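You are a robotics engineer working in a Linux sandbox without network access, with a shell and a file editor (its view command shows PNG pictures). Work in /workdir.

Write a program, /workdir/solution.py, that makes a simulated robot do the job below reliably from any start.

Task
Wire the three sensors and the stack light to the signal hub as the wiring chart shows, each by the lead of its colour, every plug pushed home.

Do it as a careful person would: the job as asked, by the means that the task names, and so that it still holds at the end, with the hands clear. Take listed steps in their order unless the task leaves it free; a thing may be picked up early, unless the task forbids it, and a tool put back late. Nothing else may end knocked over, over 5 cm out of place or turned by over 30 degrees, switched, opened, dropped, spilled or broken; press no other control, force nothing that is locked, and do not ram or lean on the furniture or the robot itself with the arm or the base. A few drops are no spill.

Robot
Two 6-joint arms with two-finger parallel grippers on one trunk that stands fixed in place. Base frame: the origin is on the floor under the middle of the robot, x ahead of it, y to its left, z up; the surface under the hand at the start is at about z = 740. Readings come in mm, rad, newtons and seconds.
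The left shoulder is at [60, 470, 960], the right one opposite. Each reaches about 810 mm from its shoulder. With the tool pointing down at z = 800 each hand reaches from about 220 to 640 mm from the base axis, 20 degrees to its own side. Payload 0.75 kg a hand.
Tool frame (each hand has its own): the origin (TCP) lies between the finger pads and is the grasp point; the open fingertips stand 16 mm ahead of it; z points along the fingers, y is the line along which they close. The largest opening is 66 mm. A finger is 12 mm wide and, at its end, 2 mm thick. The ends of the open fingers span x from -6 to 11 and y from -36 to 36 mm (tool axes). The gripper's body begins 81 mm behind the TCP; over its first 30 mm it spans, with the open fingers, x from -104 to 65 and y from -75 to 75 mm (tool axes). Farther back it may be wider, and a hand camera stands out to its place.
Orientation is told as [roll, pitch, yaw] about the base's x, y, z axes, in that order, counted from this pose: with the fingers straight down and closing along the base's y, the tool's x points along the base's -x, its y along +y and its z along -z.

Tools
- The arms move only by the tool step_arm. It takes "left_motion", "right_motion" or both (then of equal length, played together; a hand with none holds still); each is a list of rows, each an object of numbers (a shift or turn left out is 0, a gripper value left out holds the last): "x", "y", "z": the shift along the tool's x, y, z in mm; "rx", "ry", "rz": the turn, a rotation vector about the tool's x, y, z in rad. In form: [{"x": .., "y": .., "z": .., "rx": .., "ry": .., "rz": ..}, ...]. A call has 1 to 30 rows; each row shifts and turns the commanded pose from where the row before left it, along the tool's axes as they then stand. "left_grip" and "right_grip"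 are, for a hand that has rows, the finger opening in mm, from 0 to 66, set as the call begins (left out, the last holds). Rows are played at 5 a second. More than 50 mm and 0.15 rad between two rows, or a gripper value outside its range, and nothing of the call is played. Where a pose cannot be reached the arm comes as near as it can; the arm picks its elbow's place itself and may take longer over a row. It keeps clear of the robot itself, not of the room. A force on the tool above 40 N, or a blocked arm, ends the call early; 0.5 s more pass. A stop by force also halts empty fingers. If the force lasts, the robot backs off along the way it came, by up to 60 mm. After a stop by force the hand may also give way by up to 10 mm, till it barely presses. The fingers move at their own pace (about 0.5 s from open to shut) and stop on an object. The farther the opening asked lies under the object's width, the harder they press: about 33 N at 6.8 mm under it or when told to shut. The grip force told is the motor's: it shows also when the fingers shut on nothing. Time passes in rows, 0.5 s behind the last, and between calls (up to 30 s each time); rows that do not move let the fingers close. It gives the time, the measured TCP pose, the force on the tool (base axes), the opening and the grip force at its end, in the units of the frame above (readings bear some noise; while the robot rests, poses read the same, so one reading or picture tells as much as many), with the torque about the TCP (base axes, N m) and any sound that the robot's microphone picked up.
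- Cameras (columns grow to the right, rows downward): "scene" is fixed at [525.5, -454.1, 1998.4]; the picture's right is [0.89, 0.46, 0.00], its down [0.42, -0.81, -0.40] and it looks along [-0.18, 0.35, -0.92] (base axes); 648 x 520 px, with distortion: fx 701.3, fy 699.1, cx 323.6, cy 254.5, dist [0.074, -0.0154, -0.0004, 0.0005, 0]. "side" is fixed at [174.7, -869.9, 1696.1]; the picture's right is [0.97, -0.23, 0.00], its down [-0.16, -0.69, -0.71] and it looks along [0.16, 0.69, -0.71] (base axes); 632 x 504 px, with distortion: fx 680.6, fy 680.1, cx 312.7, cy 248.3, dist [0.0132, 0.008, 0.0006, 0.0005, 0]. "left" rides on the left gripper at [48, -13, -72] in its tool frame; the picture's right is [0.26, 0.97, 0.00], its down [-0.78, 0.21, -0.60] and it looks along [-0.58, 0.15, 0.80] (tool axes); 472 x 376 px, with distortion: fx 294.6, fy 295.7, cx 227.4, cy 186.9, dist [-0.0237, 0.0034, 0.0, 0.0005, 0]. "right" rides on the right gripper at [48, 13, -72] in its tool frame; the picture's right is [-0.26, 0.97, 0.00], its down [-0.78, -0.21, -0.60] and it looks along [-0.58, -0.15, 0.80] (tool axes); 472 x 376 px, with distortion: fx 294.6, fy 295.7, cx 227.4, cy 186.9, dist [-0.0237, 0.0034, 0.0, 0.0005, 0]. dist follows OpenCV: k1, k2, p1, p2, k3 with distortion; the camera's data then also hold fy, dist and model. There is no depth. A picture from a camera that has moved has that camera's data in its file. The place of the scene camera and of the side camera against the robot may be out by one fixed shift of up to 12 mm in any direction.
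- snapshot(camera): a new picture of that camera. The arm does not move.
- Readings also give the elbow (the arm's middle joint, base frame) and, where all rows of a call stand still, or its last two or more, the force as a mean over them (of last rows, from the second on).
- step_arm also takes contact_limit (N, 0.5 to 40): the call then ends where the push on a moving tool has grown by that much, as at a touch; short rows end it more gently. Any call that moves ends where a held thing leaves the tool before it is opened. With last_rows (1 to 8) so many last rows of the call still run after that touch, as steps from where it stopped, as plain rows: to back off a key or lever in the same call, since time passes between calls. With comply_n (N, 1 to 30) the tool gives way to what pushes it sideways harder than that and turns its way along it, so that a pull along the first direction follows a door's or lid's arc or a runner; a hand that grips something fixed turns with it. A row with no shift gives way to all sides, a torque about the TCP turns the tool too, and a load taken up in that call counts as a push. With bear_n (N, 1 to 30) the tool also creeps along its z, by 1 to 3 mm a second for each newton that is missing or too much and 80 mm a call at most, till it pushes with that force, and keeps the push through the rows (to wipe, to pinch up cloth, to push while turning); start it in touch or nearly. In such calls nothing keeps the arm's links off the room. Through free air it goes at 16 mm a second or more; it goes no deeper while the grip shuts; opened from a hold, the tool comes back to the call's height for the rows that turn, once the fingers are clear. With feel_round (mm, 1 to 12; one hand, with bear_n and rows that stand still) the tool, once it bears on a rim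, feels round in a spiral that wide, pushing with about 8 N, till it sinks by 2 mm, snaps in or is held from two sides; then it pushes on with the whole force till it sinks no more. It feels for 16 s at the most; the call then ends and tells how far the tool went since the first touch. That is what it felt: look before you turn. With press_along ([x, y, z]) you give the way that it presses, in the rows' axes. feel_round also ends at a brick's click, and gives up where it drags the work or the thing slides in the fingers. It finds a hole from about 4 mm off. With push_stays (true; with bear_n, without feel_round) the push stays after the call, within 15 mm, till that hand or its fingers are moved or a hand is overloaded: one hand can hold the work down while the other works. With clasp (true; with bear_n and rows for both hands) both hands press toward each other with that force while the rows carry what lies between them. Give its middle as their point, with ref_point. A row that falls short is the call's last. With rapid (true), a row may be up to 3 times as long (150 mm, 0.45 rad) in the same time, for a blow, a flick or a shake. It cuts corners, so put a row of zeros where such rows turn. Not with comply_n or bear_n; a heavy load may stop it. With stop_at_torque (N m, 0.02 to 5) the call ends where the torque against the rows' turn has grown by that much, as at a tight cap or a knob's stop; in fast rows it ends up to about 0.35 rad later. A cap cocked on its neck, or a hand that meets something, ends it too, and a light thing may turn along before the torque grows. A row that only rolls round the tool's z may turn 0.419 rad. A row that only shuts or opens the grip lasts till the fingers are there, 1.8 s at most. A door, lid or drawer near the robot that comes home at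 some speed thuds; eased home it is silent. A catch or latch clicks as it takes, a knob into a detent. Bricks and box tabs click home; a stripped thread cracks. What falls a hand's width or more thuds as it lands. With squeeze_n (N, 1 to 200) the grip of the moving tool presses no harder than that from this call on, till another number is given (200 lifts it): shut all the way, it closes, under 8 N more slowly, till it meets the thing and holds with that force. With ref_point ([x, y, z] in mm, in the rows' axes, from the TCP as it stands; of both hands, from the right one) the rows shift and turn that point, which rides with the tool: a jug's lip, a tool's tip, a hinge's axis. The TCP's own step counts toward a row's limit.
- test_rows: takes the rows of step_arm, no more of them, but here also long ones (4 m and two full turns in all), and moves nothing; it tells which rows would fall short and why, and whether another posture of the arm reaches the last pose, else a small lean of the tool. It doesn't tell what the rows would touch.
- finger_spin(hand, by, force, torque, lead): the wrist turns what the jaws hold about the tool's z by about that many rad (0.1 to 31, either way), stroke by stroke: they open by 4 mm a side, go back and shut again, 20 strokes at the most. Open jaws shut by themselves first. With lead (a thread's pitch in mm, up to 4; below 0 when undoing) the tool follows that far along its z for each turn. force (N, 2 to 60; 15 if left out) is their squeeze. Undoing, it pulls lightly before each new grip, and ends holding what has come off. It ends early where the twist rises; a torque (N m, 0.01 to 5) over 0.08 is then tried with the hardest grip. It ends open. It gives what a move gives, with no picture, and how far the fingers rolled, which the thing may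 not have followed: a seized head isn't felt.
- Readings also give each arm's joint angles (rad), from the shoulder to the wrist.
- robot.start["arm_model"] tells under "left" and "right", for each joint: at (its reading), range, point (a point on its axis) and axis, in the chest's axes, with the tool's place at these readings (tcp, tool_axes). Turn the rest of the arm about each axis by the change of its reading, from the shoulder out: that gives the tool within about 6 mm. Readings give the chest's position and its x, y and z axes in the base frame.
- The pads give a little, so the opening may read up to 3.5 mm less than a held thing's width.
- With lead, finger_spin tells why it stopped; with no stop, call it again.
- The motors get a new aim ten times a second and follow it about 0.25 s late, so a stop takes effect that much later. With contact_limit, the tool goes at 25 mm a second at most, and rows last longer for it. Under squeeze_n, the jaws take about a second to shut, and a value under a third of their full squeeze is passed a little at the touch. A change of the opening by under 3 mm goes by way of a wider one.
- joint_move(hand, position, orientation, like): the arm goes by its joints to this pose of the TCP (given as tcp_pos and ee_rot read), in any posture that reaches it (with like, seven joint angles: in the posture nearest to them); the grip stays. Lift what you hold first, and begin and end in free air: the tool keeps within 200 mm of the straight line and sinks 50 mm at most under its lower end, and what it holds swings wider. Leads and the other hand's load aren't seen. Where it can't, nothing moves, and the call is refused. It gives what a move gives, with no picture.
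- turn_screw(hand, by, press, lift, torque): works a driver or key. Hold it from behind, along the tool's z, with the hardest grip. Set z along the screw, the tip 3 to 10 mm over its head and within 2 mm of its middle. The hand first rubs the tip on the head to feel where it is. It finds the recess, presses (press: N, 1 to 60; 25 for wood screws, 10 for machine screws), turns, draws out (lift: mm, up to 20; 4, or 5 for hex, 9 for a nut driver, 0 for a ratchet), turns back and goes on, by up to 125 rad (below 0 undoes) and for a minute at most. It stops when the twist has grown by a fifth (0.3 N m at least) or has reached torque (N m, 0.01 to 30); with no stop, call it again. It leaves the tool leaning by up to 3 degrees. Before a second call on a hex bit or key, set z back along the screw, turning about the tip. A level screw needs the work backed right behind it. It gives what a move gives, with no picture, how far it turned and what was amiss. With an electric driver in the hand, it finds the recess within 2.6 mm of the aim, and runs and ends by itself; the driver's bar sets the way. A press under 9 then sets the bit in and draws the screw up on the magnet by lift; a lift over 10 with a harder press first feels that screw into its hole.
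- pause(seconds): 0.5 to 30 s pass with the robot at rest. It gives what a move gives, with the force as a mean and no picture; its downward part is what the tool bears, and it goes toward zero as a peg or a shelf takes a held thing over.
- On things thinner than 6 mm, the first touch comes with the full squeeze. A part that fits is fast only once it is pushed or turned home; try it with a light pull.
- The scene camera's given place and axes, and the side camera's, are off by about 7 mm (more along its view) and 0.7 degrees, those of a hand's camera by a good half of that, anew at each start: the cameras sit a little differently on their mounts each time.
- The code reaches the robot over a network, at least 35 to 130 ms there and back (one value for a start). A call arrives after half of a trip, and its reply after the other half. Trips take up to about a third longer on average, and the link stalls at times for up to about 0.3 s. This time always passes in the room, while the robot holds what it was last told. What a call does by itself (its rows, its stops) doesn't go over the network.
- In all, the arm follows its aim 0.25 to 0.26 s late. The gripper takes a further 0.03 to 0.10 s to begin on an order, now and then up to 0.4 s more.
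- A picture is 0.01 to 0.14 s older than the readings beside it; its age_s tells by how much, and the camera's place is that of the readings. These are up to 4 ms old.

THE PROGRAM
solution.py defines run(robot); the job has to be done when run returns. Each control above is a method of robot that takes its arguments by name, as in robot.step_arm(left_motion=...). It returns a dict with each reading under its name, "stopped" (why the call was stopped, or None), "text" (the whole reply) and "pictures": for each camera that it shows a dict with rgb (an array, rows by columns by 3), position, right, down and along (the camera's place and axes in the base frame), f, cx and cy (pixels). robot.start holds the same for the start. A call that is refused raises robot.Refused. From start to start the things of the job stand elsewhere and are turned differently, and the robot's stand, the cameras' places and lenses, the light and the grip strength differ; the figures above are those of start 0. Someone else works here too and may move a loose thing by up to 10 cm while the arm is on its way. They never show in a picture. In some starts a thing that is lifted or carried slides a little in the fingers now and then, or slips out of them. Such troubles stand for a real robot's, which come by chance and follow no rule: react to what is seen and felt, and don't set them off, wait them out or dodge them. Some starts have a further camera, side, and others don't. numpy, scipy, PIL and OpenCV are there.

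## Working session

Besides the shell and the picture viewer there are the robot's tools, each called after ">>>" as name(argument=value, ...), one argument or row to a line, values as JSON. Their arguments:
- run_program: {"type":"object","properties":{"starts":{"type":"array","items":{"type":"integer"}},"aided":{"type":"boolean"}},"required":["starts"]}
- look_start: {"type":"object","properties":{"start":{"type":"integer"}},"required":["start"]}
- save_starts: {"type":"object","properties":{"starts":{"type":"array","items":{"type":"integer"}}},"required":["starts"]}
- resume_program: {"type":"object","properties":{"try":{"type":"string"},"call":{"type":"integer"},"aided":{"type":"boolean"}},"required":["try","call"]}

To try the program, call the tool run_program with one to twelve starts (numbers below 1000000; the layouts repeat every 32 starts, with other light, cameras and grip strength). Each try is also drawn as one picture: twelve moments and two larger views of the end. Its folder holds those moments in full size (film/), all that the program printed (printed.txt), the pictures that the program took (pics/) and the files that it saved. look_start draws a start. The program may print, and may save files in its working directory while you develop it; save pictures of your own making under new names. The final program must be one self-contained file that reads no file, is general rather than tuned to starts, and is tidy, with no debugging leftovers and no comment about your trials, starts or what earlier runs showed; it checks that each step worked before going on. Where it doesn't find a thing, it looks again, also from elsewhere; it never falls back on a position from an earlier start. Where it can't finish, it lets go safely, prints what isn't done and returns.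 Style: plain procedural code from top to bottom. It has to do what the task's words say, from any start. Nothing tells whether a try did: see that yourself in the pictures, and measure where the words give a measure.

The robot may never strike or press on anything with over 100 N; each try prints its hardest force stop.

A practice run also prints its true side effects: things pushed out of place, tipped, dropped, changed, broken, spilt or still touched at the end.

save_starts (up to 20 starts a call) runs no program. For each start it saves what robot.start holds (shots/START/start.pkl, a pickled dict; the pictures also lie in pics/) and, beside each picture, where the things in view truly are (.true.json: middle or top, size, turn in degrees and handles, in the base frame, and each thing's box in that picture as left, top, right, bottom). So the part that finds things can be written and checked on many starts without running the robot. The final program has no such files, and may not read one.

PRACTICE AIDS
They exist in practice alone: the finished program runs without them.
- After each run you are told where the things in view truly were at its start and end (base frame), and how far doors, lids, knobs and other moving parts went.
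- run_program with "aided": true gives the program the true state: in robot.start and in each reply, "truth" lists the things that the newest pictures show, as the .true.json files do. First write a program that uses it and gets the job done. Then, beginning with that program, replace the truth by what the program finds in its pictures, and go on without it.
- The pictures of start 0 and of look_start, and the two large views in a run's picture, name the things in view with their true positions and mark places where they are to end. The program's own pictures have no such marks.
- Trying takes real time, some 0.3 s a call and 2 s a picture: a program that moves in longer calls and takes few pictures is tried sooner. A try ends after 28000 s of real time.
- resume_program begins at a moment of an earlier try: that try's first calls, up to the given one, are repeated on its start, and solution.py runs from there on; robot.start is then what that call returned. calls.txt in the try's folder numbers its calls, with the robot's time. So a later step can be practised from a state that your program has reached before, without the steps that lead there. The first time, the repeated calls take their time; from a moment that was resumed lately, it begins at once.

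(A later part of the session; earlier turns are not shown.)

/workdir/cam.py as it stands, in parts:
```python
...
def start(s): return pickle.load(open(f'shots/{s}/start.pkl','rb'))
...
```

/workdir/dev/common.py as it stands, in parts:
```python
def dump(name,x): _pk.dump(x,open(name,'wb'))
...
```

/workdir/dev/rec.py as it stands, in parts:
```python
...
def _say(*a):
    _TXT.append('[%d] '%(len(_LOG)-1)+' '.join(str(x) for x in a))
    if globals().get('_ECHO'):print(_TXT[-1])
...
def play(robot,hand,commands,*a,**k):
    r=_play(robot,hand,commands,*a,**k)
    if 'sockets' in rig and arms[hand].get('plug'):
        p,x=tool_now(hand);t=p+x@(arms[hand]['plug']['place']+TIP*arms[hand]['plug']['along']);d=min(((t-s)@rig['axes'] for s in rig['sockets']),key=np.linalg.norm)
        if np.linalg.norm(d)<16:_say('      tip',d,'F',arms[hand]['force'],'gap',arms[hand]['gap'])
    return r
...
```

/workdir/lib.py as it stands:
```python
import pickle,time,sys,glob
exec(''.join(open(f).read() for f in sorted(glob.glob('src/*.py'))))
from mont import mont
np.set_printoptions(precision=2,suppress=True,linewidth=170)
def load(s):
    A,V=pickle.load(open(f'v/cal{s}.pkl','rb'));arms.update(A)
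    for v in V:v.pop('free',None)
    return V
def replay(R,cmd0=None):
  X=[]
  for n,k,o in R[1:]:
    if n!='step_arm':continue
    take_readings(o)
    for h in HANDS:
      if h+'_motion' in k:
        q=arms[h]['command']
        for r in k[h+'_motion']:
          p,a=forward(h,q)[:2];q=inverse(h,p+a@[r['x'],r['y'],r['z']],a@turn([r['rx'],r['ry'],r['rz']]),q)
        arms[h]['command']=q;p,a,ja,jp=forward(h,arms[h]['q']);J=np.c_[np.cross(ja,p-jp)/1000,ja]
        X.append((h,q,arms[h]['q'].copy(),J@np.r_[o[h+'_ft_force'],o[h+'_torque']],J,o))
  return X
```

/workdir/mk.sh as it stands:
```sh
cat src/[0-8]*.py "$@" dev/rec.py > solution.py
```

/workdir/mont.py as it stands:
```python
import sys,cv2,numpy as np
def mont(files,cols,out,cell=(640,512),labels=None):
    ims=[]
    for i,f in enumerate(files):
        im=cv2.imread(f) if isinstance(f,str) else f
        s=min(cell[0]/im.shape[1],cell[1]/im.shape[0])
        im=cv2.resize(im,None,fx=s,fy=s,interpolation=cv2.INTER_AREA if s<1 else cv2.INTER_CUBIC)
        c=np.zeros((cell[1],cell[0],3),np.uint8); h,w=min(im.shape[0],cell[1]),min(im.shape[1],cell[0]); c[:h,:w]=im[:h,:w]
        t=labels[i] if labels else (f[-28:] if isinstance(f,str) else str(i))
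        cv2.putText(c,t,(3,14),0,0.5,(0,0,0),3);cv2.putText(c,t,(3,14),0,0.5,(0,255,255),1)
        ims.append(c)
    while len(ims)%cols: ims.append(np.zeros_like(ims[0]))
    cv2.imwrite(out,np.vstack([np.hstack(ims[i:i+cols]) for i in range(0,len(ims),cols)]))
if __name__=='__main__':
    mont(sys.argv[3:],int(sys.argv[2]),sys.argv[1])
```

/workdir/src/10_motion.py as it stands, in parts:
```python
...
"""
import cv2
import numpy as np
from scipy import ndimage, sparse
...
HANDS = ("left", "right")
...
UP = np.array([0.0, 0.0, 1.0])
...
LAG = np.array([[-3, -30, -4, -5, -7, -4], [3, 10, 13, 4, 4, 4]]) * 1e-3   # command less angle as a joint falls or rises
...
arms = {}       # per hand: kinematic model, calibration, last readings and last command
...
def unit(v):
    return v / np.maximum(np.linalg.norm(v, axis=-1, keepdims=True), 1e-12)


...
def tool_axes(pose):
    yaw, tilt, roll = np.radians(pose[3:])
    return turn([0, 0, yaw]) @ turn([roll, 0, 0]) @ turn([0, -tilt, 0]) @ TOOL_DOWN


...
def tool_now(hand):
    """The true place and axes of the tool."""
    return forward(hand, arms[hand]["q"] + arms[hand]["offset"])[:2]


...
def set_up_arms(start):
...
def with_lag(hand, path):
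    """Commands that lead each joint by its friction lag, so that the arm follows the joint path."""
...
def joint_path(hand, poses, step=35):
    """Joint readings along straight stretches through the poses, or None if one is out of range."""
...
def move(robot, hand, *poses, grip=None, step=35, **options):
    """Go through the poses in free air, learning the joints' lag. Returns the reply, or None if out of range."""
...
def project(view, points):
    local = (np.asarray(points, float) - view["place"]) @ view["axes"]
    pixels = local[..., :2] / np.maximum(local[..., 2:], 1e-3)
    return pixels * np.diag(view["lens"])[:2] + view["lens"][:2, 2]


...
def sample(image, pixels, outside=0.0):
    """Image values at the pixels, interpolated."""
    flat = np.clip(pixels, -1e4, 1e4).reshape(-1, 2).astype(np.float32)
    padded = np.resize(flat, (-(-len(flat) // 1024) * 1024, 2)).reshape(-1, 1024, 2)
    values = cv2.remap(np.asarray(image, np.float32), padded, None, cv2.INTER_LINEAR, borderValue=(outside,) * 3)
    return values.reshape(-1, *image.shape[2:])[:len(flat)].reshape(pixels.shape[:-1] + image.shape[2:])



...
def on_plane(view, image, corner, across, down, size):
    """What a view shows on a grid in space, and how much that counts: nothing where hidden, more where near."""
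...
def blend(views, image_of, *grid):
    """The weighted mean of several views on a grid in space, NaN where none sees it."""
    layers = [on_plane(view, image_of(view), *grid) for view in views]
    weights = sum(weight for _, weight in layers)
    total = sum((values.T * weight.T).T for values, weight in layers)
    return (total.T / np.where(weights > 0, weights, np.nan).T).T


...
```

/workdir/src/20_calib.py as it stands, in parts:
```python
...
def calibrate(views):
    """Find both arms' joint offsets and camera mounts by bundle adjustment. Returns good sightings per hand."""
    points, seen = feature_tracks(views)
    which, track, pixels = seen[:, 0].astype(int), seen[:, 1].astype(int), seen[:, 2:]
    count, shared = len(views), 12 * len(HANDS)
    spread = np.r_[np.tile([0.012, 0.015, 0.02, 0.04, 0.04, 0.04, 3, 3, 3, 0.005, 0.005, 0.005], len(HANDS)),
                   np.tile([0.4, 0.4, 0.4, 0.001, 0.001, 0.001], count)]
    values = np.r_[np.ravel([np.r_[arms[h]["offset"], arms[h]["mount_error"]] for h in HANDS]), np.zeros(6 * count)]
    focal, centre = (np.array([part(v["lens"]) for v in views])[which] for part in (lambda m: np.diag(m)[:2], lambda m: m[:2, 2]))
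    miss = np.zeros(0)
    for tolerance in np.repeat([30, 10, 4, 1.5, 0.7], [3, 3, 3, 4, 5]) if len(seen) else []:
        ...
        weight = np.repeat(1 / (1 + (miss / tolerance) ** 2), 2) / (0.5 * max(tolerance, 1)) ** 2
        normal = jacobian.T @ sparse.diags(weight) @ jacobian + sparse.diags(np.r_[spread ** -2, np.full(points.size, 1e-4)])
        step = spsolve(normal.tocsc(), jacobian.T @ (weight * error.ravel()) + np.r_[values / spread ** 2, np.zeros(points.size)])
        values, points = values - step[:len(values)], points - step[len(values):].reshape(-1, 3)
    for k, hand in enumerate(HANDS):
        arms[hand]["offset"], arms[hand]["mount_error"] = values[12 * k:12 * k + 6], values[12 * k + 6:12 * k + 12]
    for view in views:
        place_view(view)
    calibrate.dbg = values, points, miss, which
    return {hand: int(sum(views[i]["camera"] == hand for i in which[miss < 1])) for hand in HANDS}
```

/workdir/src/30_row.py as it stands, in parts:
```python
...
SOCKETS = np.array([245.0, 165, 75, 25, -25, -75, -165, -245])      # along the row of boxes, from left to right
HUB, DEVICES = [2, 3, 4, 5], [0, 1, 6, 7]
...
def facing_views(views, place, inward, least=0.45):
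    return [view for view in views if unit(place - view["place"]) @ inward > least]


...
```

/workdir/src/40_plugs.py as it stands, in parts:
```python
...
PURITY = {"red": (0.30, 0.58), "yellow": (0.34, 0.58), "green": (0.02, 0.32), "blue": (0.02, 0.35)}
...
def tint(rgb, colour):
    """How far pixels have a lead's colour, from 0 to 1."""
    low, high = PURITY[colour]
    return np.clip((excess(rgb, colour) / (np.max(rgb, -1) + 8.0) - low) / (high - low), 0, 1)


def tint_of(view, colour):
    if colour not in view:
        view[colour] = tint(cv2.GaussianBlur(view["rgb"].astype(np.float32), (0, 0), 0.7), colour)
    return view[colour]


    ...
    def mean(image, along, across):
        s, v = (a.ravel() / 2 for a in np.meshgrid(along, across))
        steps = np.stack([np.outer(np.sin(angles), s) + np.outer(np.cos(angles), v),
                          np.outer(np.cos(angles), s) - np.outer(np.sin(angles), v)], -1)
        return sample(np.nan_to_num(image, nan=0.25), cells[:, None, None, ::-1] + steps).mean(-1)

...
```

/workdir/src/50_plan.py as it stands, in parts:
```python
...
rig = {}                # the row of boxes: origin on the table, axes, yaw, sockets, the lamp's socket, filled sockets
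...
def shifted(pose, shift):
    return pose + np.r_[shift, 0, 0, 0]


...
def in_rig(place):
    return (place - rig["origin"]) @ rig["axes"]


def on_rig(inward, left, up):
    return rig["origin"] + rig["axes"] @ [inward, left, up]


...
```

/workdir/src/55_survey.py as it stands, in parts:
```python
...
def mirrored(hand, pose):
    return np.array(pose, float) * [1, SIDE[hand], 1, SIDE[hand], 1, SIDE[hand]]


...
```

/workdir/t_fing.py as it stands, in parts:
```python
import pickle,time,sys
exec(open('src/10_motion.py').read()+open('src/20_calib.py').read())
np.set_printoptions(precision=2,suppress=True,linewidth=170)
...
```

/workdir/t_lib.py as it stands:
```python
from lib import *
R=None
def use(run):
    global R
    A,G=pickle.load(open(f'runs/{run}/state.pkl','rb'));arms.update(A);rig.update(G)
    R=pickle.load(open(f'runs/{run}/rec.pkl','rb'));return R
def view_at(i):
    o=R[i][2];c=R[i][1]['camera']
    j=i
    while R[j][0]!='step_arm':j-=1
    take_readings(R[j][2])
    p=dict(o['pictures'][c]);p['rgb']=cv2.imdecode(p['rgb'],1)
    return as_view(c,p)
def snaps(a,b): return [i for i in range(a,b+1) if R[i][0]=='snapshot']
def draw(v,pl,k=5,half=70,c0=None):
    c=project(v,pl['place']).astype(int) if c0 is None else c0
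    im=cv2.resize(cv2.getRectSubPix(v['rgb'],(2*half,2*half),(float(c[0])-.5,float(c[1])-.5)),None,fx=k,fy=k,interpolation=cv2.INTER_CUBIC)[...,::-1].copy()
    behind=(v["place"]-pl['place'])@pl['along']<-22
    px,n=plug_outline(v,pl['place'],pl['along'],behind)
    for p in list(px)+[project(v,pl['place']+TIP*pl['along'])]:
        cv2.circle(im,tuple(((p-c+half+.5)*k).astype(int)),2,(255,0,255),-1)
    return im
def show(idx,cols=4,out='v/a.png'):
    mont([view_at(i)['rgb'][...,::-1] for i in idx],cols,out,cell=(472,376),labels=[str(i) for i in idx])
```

```bash
cd /workdir && cat > dev/e10.py <<'E'

def move2(robot,hand,pose,step,gain,rest=2,wide=0.012):
    arm, path = arms[hand], joint_path(hand, [pose], step)
    before, commands = arm["q"], with_lag(hand, path)
    reply = play(robot, hand, commands + commands[-1:] * rest)
    asked = path[-1] - before
    for j in np.flatnonzero(np.abs(asked) > 0.0015):
        way, short = int(asked[j] > 0), path[-1][j] - arm["q"][j]
        change=np.clip(short, -0.012, 0.012) * gain[j]
        arm["lag"][way, j] += change
        if wide: arm["lag"][1-way, j] += change*wide
def run(robot):
    set_up_arms(robot.start)
    move(robot, "left", mirrored("left", [200, 430, 1030, 0, 0, 0]))
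    rng=np.random.default_rng(int(robot.start['left_tcp_pos'][0]))
    G0=(0.25, 0.7, 0.7, 0.1, 0.15, 0.1);G1=(.6,)*6;G2=(.9,)*6
    V={'a':(10,G0,0),'b':(10,G1,0.5),'c':(2,G1,0.5),'d':(2,G2,0.5),'e':(1,G1,0.5)}
    for hand in('right','left'):
      for (x,y,r) in((400,20,0),(400,170,0),(390,270,-30),(450,100,0)):
        m=mirrored(hand,[x-30,y,880,0,14,r])
        for k,(st,g,w) in V.items():
            arms[hand]['lag']=LAG.copy()
            move(robot,hand,shifted(m,[-70,*rng.normal(0,30,1),60]),shifted(m,[-38,0,0]),step=18)
            E=[]
            for d in(26,16,9,3,-1):
                move2(robot,hand,shifted(m,[-d,0,0]),st,g,wide=w)
                p,a=tool_now(hand);o=np.array([-30,0,18.]);E.append(p+a@o-m[:3]-tool_axes(m)@o+[d,0,0])
            _say('E',k,hand,y,*np.ravel(E).round(2))
      move(robot,hand, mirrored(hand, [200, 430, 1030, 0, 0, 0]))
E
sh mk.sh dev/e10.py
```

```text
(no output)
```

>>> run_program(
  starts=[0,2,4,5],
  aided=true,
)

```text
start 0: the program ran to its end; ended at 534 s after 244 calls; force stops 0; side effects: none; picture: runs/015_start0/film.png
truly, at the start (base frame, mm): yellow lead middle [426.0, 60.0, 743.0]; yellow plug middle [357.0, 77.0, 747.0], turned 76.0 degrees; yellow plug middle [341.0, 15.0, 747.0], turned 76.0 degrees; green lead middle [412.0, 253.0, 743.0]; green plug middle [312.0, 295.0, 747.0], turned 101.0 degrees; green plug middle [324.0, 232.0, 747.0], turned 101.0 degrees; red lead middle [372.0, -246.0, 743.0]; red plug middle [258.0, -254.0, 747.0], turned 110.0 degrees; red plug middle [280.0, -314.0, 747.0], turned 110.0 degrees; blue lead middle [390.0, -77.0, 743.0]; blue plug middle [273.0, -65.0, 747.0], turned 116.0 degrees; blue plug middle [301.0, -123.0,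 747.0], turned 116.0 degrees; wiring chart middle [677.0, 7.0, 873.0], turned -81.0 degrees
truly, at the end (base frame, mm): yellow lead middle [426.0, 60.0, 743.0]; yellow plug middle [357.0, 77.0, 747.0], turned 76.0 degrees; yellow plug middle [341.0, 15.0, 747.0], turned 76.0 degrees; green lead middle [412.0, 253.0, 743.0]; green plug middle [312.0, 295.0, 747.0], turned 101.0 degrees; green plug middle [324.0, 232.0, 747.0], turned 101.0 degrees; red lead middle [372.0, -246.0, 743.0]; red plug middle [258.0, -254.0, 747.0], turned 110.0 degrees; red plug middle [280.0, -314.0, 747.0], turned 110.0 degrees; blue lead middle [390.0, -77.0, 743.0]; blue plug middle [273.0, -65.0, 747.0], turned 116.0 degrees; blue plug middle [301.0, -123.0, 747.0], turned 116.0 degrees; red wiping cloth middle [380.0, 648.0, 756.0], its own corners [[272.0, 686.0, 742.0], [272.0, 614.0, 741.0], [479.0, 564.0, 761.0], [378.0, 723.0, 748.0]], 35% lying open; knurled clamp ring middle [505.0, -540.0, 756.0], turned 90.0 degrees
real 232 s None

start 2: the program ran to its end; ended at 505 s after 243 calls; force stops 0; side effects: none; picture: runs/015_start2/film.png
truly, at the start (base frame, mm): yellow lead middle [456.0, 25.0, 743.0]; yellow plug middle [362.0, 58.0, 747.0], turned 78.0 degrees; yellow plug middle [349.0, -5.0, 747.0], turned 78.0 degrees; green lead middle [485.0, 194.0, 743.0]; green plug middle [431.0, 244.0, 747.0], turned 64.0 degrees; green plug middle [404.0, 187.0, 747.0], turned 64.0 degrees; red lead middle [444.0, -258.0, 743.0]; red plug middle [331.0, -240.0, 747.0], turned 123.0 degrees; red plug middle [366.0, -293.0, 747.0], turned 123.0 degrees; blue lead middle [469.0, -129.0, 743.0]; blue plug middle [375.0, -113.0, 747.0],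 turned 102.0 degrees; blue plug middle [388.0, -176.0, 747.0], turned 102.0 degrees
truly, at the end (base frame, mm): yellow lead middle [456.0, 25.0, 743.0]; yellow plug middle [362.0, 58.0, 747.0], turned 78.0 degrees; yellow plug middle [349.0, -5.0, 747.0], turned 78.0 degrees; green lead middle [485.0, 194.0, 743.0]; green plug middle [431.0, 244.0, 747.0], turned 64.0 degrees; green plug middle [404.0, 187.0, 747.0], turned 64.0 degrees; red lead middle [444.0, -258.0, 743.0]; red plug middle [331.0, -240.0, 747.0], turned 123.0 degrees; red plug middle [366.0, -293.0, 747.0], turned 123.0 degrees; blue lead middle [469.0, -129.0, 743.0]; blue plug middle [375.0, -113.0, 747.0], turned 102.0 degrees; blue plug middle [388.0, -176.0, 747.0], turned 102.0 degrees; red wiping cloth middle [430.0, 598.0, 756.0], its own corners [[322.0, 636.0, 742.0], [322.0, 564.0, 741.0], [529.0, 514.0, 761.0], [428.0, 673.0, 748.0]], 35% lying open
real 221 s None

start 4: the program ran to its end; ended at 506 s after 244 calls; force stops 0; side effects: none; picture: runs/015_start4/film.png
truly, at the start (base frame, mm): yellow lead middle [420.0, 29.0, 744.0]; yellow plug middle [354.0, 123.0, 748.0], turned 52.0 degrees; yellow plug middle [315.0, 73.0, 747.0], turned 51.0 degrees; green lead middle [473.0, 247.0, 743.0]; green plug middle [402.0, 301.0, 747.0], turned 67.0 degrees; green plug middle [378.0, 242.0, 747.0], turned 67.0 degrees; red lead middle [513.0, -338.0, 743.0]; red plug middle [422.0, -269.0, 747.0], turned 69.0 degrees; red plug middle [399.0, -328.0, 747.0], turned 69.0 degrees; blue lead middle [438.0, 39.0, 744.0]; blue plug middle [332.0, -3.0, 748.0], turned 127.0 degrees; blue plug middle [367.0, -43.0, 747.0], turned 121.0 degrees
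truly, at the end (base frame, mm): yellow lead middle [420.0, 29.0, 744.0]; yellow plug middle [354.0, 123.0, 748.0], turned 52.0 degrees; yellow plug middle [315.0, 73.0, 747.0], turned 51.0 degrees; green lead middle [473.0, 247.0, 743.0]; green plug middle [402.0, 301.0, 747.0], turned 67.0 degrees; green plug middle [378.0, 242.0, 747.0], turned 67.0 degrees; red lead middle [513.0, -338.0, 743.0]; red plug middle [422.0, -269.0, 747.0], turned 69.0 degrees; red plug middle [399.0, -328.0, 747.0], turned 69.0 degrees; blue lead middle [438.0, 39.0, 744.0]; blue plug middle [332.0, -3.0, 748.0], turned 127.0 degrees; blue plug middle [367.0, -43.0, 747.0], turned 121.0 degrees; red wiping cloth middle [430.0, 648.0, 756.0], its own corners [[322.0, 686.0, 742.0], [322.0, 614.0, 741.0], [529.0, 564.0, 761.0], [428.0, 723.0, 748.0]], 35% lying open
real 227 s None

start 5: the program ran to its end; ended at 521 s after 243 calls; force stops 0; side effects: none; picture: runs/015_start5/film.png
truly, at the start (base frame, mm): yellow lead middle [377.0, 27.0, 743.0]; yellow plug middle [292.0, 42.0, 747.0], turned 109.0 degrees; yellow plug middle [313.0, -19.0, 747.0], turned 109.0 degrees; green lead middle [356.0, 192.0, 743.0]; green plug middle [252.0, 202.0, 747.0], turned 102.0 degrees; green plug middle [265.0, 140.0, 747.0], turned 102.0 degrees; red lead middle [349.0, -270.0, 743.0]; red plug middle [239.0, -254.0, 747.0], turned 121.0 degrees; red plug middle [272.0, -309.0, 747.0], turned 121.0 degrees; blue lead middle [365.0, -126.0, 743.0]; blue plug middle [273.0, -120.0, 747.0], turned 124.0 degrees; blue plug middle [308.0, -173.0, 747.0], turned 124.0 degrees; wiring chart middle [625.0, 62.0, 873.0], turned -82.0 degrees
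truly, at the end (base frame, mm): yellow lead middle [377.0, 27.0, 743.0]; yellow plug middle [292.0, 42.0, 747.0], turned 109.0 degrees; yellow plug middle [313.0, -19.0, 747.0], turned 109.0 degrees; green lead middle [356.0, 192.0, 743.0]; green plug middle [252.0, 202.0, 747.0], turned 102.0 degrees; green plug middle [265.0, 140.0, 747.0], turned 102.0 degrees; red lead middle [349.0, -270.0, 743.0]; red plug middle [239.0, -254.0, 747.0], turned 121.0 degrees; red plug middle [272.0, -309.0, 747.0], turned 121.0 degrees; blue lead middle [365.0, -126.0, 743.0]; blue plug middle [273.0, -120.0, 747.0], turned 124.0 degrees; blue plug middle [308.0, -173.0, 747.0], turned 124.0 degrees; red wiping cloth middle [330.0, 598.0, 756.0], its own corners [[222.0, 636.0, 742.0], [222.0, 564.0, 741.0], [429.0, 514.0, 761.0], [328.0, 673.0, 748.0]], 35% lying open; knurled clamp ring middle [455.0, -590.0, 756.0], turned 90.0 degrees
real 232 s None
```

```bash
cd /workdir && cat > t3.py <<'E'
import numpy as np,glob,sys
np.set_printoptions(precision=2,suppress=True,linewidth=200)
D={}
for f in glob.glob(f'runs/{sys.argv[1]}_start*/log.txt'):
    for l in open(f):
        w=l.split()
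        if w[1]=='E':D.setdefault(w[2],[]).append(np.array(w[5:],float).reshape(-1,3))
        elif w[1]!='rss':print(l)
for k,v in D.items():
    v=np.array(v);r=np.linalg.norm(v[:,:,1:],axis=2)
    print(k,len(v),'lat',np.sqrt((v[:,:,1]**2).mean(0)),'up',np.sqrt((v[:,:,2]**2).mean(0)),'max',r.max(0),'drift',np.sqrt(((v[:,-1]-v[:,-2])**2).mean(0)))
E
python t3.py 015
```

```text
a 32 lat [0.88 0.99 1.06 0.95 0.94] up [1.62 0.81 0.75 0.68 0.69] max [4.04 2.48 2.97 2.86 2.97] drift [0.96 0.91 0.72]
b 32 lat [0.99 0.76 0.66 0.65 0.69] up [1.26 0.73 0.67 0.61 0.51] max [3.88 2.06 1.58 1.81 2.34] drift [1.07 0.87 0.84]
c 32 lat [1.24 0.89 0.89 0.61 0.67] up [1.37 0.78 0.75 0.46 0.46] max [4.63 2.45 2.59 2.07 1.8 ] drift [0.96 0.79 0.66]
d 32 lat [1.34 0.78 0.67 0.71 0.81] up [1.37 0.83 0.58 0.55 0.77] max [3.99 2.82 1.8  2.08 2.7 ] drift [1.29 1.15 1.02]
e 32 lat [1.3  0.79 0.84 0.56 0.72] up [1.45 1.01 0.72 0.54 0.57] max [4.42 3.36 3.08 1.47 1.88] drift [1.02 0.9  0.84]
```

```bash
cd /workdir && cat > t4.py <<'E'
from t_lib import *
import t_lib
out=[]
for s in (2,4):
    R=use(f'014_start{s}');V=[view_at(i) for i in snaps(0,89)]
    im=blend(facing_views(V,rig['origin']+45*UP,rig['axes'][:,0],0.3),lambda v:v['rgb'],on_rig(0,300,130),-rig['axes'][:,1]*.5,-UP*.5,(1200,260))
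    out.append(np.nan_to_num(im).astype(np.uint8)[...,::-1])
    if s==2: mont([V[i]['rgb'][...,::-1] for i in (4,5,9,17,18,22)],3,'v/b.png',cell=(400,320))
cv2.imwrite('v/a.png',np.vstack(out+[cv2.imread('v/b.png')]))
E
python t4.py
```

```text
(no output)
```

View /workdir/v/a.png

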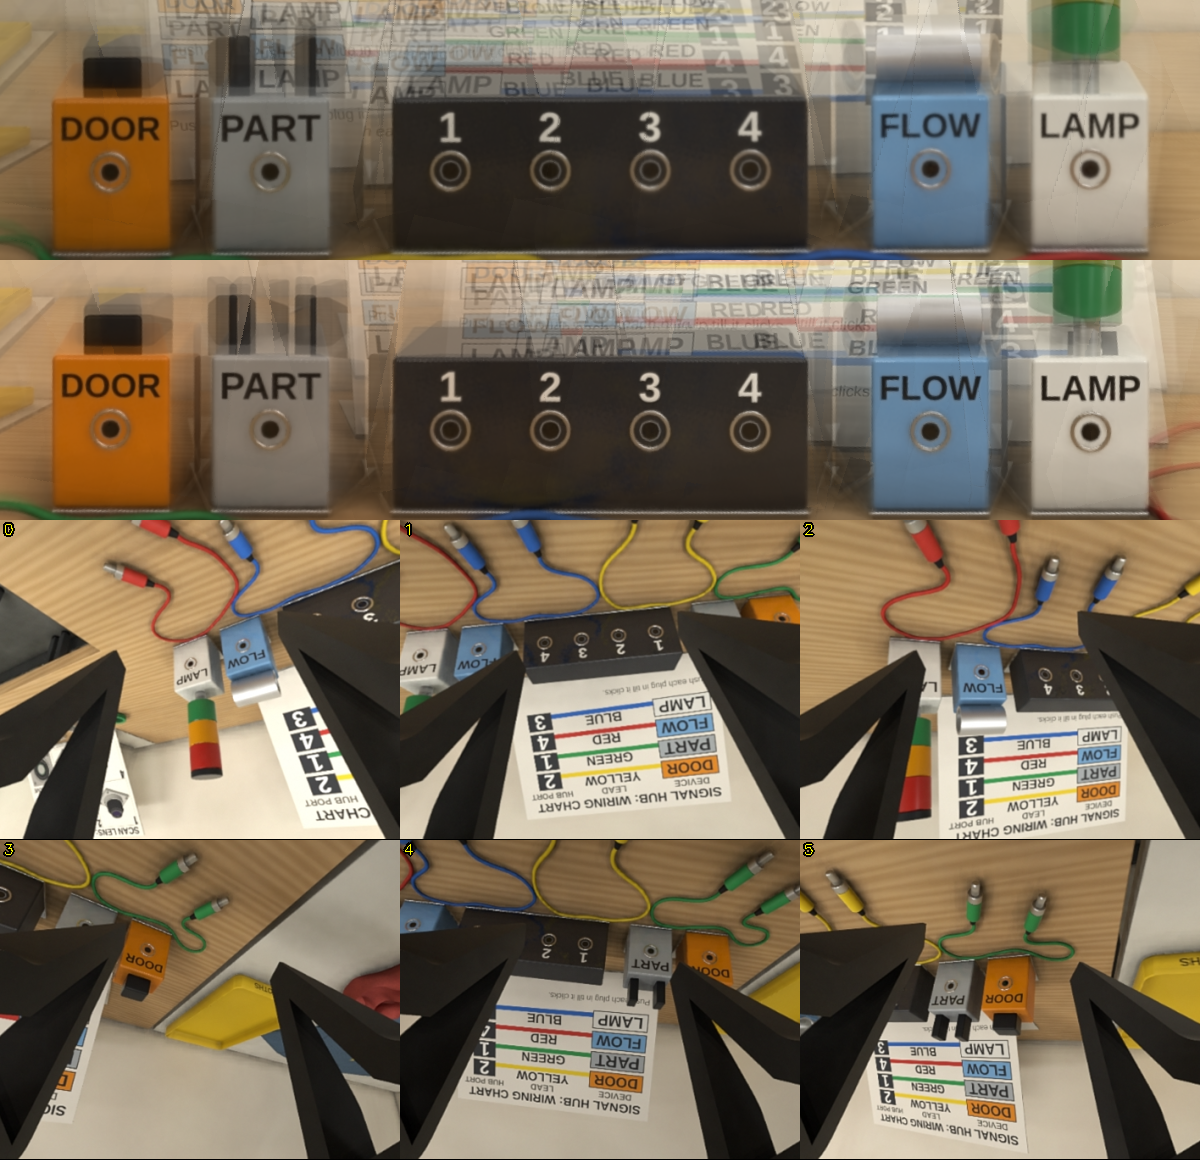

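```bash
cd /workdir && python - <<'E'
s=open('src/20_calib.py').read()
s=s.replace('''    calibrate.dbg = values, points, miss, which
    return {hand: int(sum(views[i]["camera"] == hand for i in which[miss < 1])) for hand in HANDS}
''','''    sightings = {hand: int(sum(views[i]["camera"] == hand for i in which[miss < 1])) for hand in HANDS}
    return sightings, points[np.bincount(track, miss < 1, len(points)) >= 3] if len(seen) else points
''').replace('Returns good sightings per hand."""','\n    Returns the number of good sightings per hand, and the points seen."""').replace('adjustment. \n','adjustment.\n')
open('src/20_calib.py','w').write(s)
E
cat > src/45_chart.py <<'E'


# ---------------------------------------------------------------- reading the chart

def chart_plane(points):
    """A point on the chart that leans behind the boxes, and its directions to the right and downward; or None."""
    local = in_rig(points)
    points = points[(local[:, 0] > 85) & (np.abs(local[:, 1]) < 480) & (local[:, 2] > 25)]
    best, random = np.zeros(len(points), bool), np.random.default_rng(0)
    for a, b, c in points[random.integers(len(points), size=(1500, 3))] if len(points) else []:
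        normal = unit(np.cross(b - a, c - a))
        near = np.abs((points - a) @ normal) < 3
        if 0.25 < abs(normal[2]) < 0.9 and near.sum() > best.sum():
            best = near
    if best.sum() < 20:
        return None
    middle = points[best].mean(0)
    normal = np.linalg.svd(points[best] - middle, full_matrices=False)[2][2]
    right = unit(np.cross(UP, normal * np.sign(normal[2])))
    return middle, right, np.cross(right, normal * np.sign(normal[2]))


def flattened(views, *grid):
    """What most of the views show on a grid in space."""
    layers = [on_plane(view, view["rgb"], *grid) for view in views]
    values, weights = (np.array(part) for part in zip(*layers))
    order = values.sum(3).argsort(0)
    running = np.take_along_axis(weights, order, 0).cumsum(0)
    middle = np.take_along_axis(order, (running >= running[-1] / 2).argmax(0)[None], 0)
    return np.take_along_axis(values, middle[..., None], 0)[0]
E
cat > t4.py <<'E'
from t_lib import *
out=[]
for s in range(6):
    R=use(f'014_start{s}');V=[view_at(i) for i in snaps(0,89)]
    n,P=calibrate(V)
    pickle.dump((arms,rig,[{k:v[k] for k in('camera','lens','place','axes','rgb','q','gap','tool')} for v in V],P),open(f'v/sv{s}.pkl','wb'))
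    m,r,d=chart_plane(P);print(n,len(P),in_rig(m),r,d)
    t=time.time();im=flattened([v for v in V if v['place'][2]>950],m-300*r-200*d,r,d,(600,400));print(time.time()-t)
    out.append(im.astype(np.uint8)[...,::-1])
mont(out,2,'v/a.png',cell=(600,400))
E
python t4.py
```

```text
{'left': 2359, 'right': 1905} 779 [214.58  29.15 167.36] [ 0.17 -0.99  0.  ] [-0.49 -0.08 -0.87]
0.3839709758758545
{'left': 1462, 'right': 2616} 814 [238.13 -15.99 164.81] [ 0.16 -0.99  0.  ] [-0.49 -0.08 -0.87]
0.43968987464904785
{'left': 1731, 'right': 2227} 729 [244.74  26.73 166.62] [ 0.09 -1.    0.  ] [-0.49 -0.05 -0.87]
0.34702277183532715
{'left': 2635, 'right': 1458} 735 [217.64 110.14 161.06] [-0.04 -1.    0.  ] [-0.49  0.02 -0.87]
0.35775256156921387
{'left': 1571, 'right': 2070} 678 [216.76 -75.04 170.52] [-0.04 -1.    0.  ] [-0.5   0.02 -0.87]
0.3636906147003174
{'left': 2912, 'right': 1655} 785 [219.41 123.64 170.8 ] [ 0.14 -0.99  0.  ] [-0.5  -0.07 -0.86]
0.4703831672668457
```

View /workdir/v/a.png

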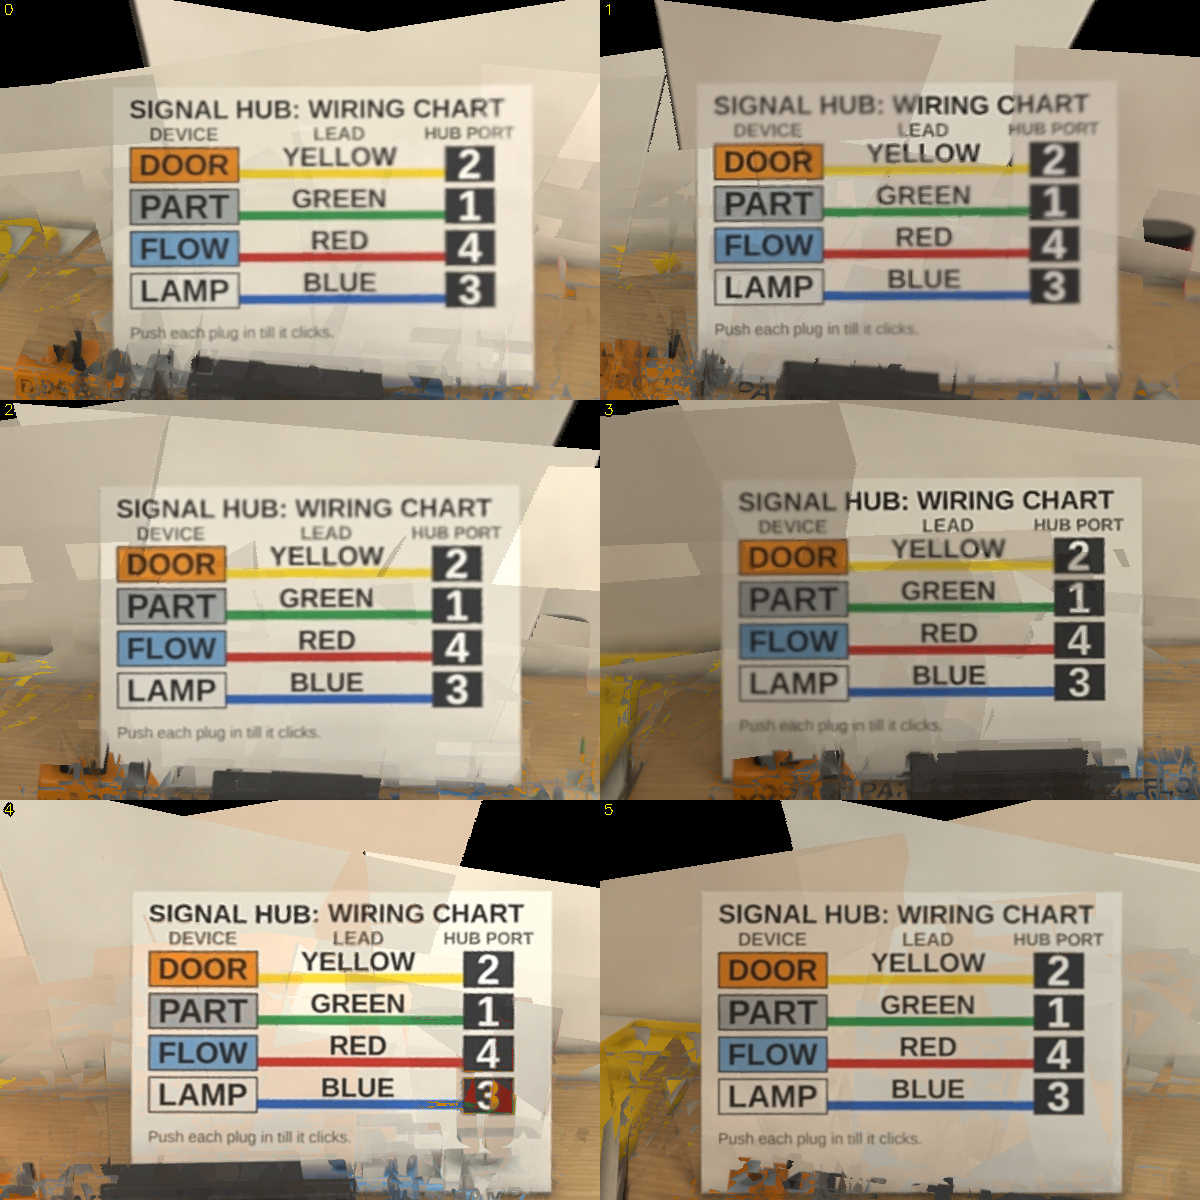

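```bash
cd /workdir && python - <<'E'
s=open('src/45_chart.py').read()
s=s[:s.index('def flattened')]
s=s.replace('''def chart_plane''','''LINE = 207              # how long a coloured line on the chart is
LABEL_SCALE = 1.8       # how much larger the chart's names and numbers are than those over the sockets


def chart_plane''')
s+='''def label_of(views, socket, width):
    """What is written over a socket, at the size that it has on the chart."""
    inward, left, _ = rig["axes"].T
    place, size = rig["sockets"][socket] + 22 * UP, np.array([width, 30])
    corner = place + (size - 1) / 2 / LABEL_SCALE @ [left, UP]
    return np.nan_to_num(blend(facing_views(views, place, inward), grey_of, corner, -left / LABEL_SCALE, -UP / LABEL_SCALE, tuple(size)))


def best_pairing(likeness):
    """The column for each row, and by how much that pairing beats the next best."""
    pairings = sorted(permutations(range(len(likeness))), key=lambda order: -np.trace(likeness[:, order]))
    return pairings[0], np.trace(likeness[:, pairings[0]]) - np.trace(likeness[:, pairings[1]])


def read_chart(views, points):
    """For each colour of lead, the sockets whose labels stand at the two ends of its line. None if that is not clear."""
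    plane = chart_plane(points)
    if plane is None:
        return None
    middle, right, down = plane
    high = [view for view in views if in_rig(view["place"])[2] > 200]
    chart = np.float32(np.nan_to_num(blend(high, lambda view: view["rgb"], middle - 400 * right - 220 * down, right, down, (800, 440))))
    lines = []
    for colour in PURITY:
        band = cv2.blur(tint(chart, colour), (LINE, 5))
        lines.append((band - np.maximum(np.roll(band, 11, 0), np.roll(band, -11, 0)))[60:-60, 230:-230])
    column = sum(line.max(0) for line in lines).argmax()
    if min(line[:, column].max() for line in lines) < 0.2:
        return None
    rows, grey, ends = [line[:, column].argmax() + 60 - 9 for line in lines], chart.mean(2), []
    for sockets, aside, width in ((DEVICES, -LINE // 2 - 55, 96), (HUB, LINE // 2 + 25, 30)):
        fields = [cv2.getRectSubPix(grey, (width + 24, 42), (float(column + 230 + aside), float(row))) for row in rows]
        labels = [cv2.GaussianBlur(np.float32(label_of(views, socket, width)), (0, 0), 1) for socket in sockets]
        likeness = np.array([[cv2.matchTemplate(field, label, cv2.TM_CCOEFF_NORMED).max() for label in labels] for field in fields])
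        order, margin = best_pairing(likeness)
        read_chart.dbg = getattr(read_chart, "dbg", []) + [likeness, margin]
        if margin < 0.12:
            return None
        ends.append([sockets[k] for k in order])
    return dict(zip(PURITY, zip(*ends)))


def find_lamp(views):
    """The socket of the box that carries the stack light."""
    def share(socket, colour, height):
        place = on_rig(27, SOCKETS[socket], height)[None]
        return np.mean([sample(tint_of(view, colour), project(view, place)) for view in views])
    return max(DEVICES, key=lambda socket: share(socket, "green", 125) + share(socket, "red", 183))
'''
open('src/45_chart.py','w').write(s)
s=open('src/10_motion.py').read()
s=s.replace('import cv2\n','from itertools import permutations, product\n\nimport cv2\n',1)
open('src/10_motion.py','w').write(s)
E
cat > t4.py <<'E'
from lib import *
for s in range(6):
    A,G,V,P=pickle.load(open(f'v/sv{s}.pkl','rb'));arms.update(A);rig.update(G)
    read_chart.dbg=[];t=time.time();print(read_chart(V,P),find_lamp(V[:26]),time.time()-t)
    d=read_chart.dbg
    if s in(0,4):print(np.c_[d[0],d[2]])
    print(d[1::2],[round(np.mean([sample(tint_of(v,c),project(v,on_rig(27,SOCKETS[k],h)[None])) for v in V[:26]]),2) for k in DEVICES for c,h in(('green',125),('red',183))])
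E
python t4.py | sed 's/np.float32//g; s/np.float64//g'
```

```text
{'red': (6, 5), 'yellow': (0, 3), 'green': (1, 2), 'blue': (7, 4)} 7 1.4708178043365479
[[0.42 0.35 0.93 0.33 0.67 0.47 0.62 0.96]
 [0.95 0.41 0.38 0.46 0.65 0.94 0.72 0.59]
 [0.33 0.96 0.34 0.49 0.95 0.7  0.76 0.61]
 [0.5  0.51 0.42 0.94 0.71 0.79 0.92 0.67]]
[(0.9001396), (0.34178972)] [(0.0), (0.0), (0.0), (0.0), (0.0), (0.0), (0.01), (0.15)]
{'red': (6, 5), 'yellow': (0, 3), 'green': (1, 2), 'blue': (7, 4)} 7 1.1555278301239014
[(0.8896544), (0.2986462)] [(0.0), (0.0), (0.0), (0.0), (0.01), (0.0), (0.01), (0.2)]
{'red': (6, 5), 'yellow': (0, 3), 'green': (1, 2), 'blue': (7, 4)} 7 1.0275146961212158
[(0.94351554), (0.36597657)] [(0.0), (0.0), (0.0), (0.0), (0.0), (0.0), (0.04), (0.14)]
{'red': (6, 5), 'yellow': (0, 3), 'green': (1, 2), 'blue': (7, 4)} 7 0.9652564525604248
[(0.91173315), (0.39526844)] [(0.0), (0.0), (0.0), (0.0), (0.0), (0.0), (0.09), (0.17)]
{'red': (6, 5), 'yellow': (0, 3), 'green': (1, 2), 'blue': (7, 4)} 7 0.986931562423706
[[0.39 0.34 0.95 0.32 0.62 0.42 0.56 0.93]
 [0.97 0.38 0.38 0.43 0.53 0.92 0.66 0.54]
 [0.33 0.97 0.29 0.51 0.93 0.64 0.7  0.63]
 [0.5  0.47 0.4  0.96 0.61 0.77 0.87 0.56]]
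[(0.9478674), (0.36127377)] [(0.0), (0.0), (0.0), (0.0), (0.0), (0.0), (0.04), (0.19)]
{'red': (6, 5), 'yellow': (0, 3), 'green': (1, 2), 'blue': (7, 4)} 7 0.9686715602874756
[(0.94000816), (0.3819754)] [(0.0), (0.0), (0.0), (0.01), (0.0), (0.0), (0.0), (0.15)]
```

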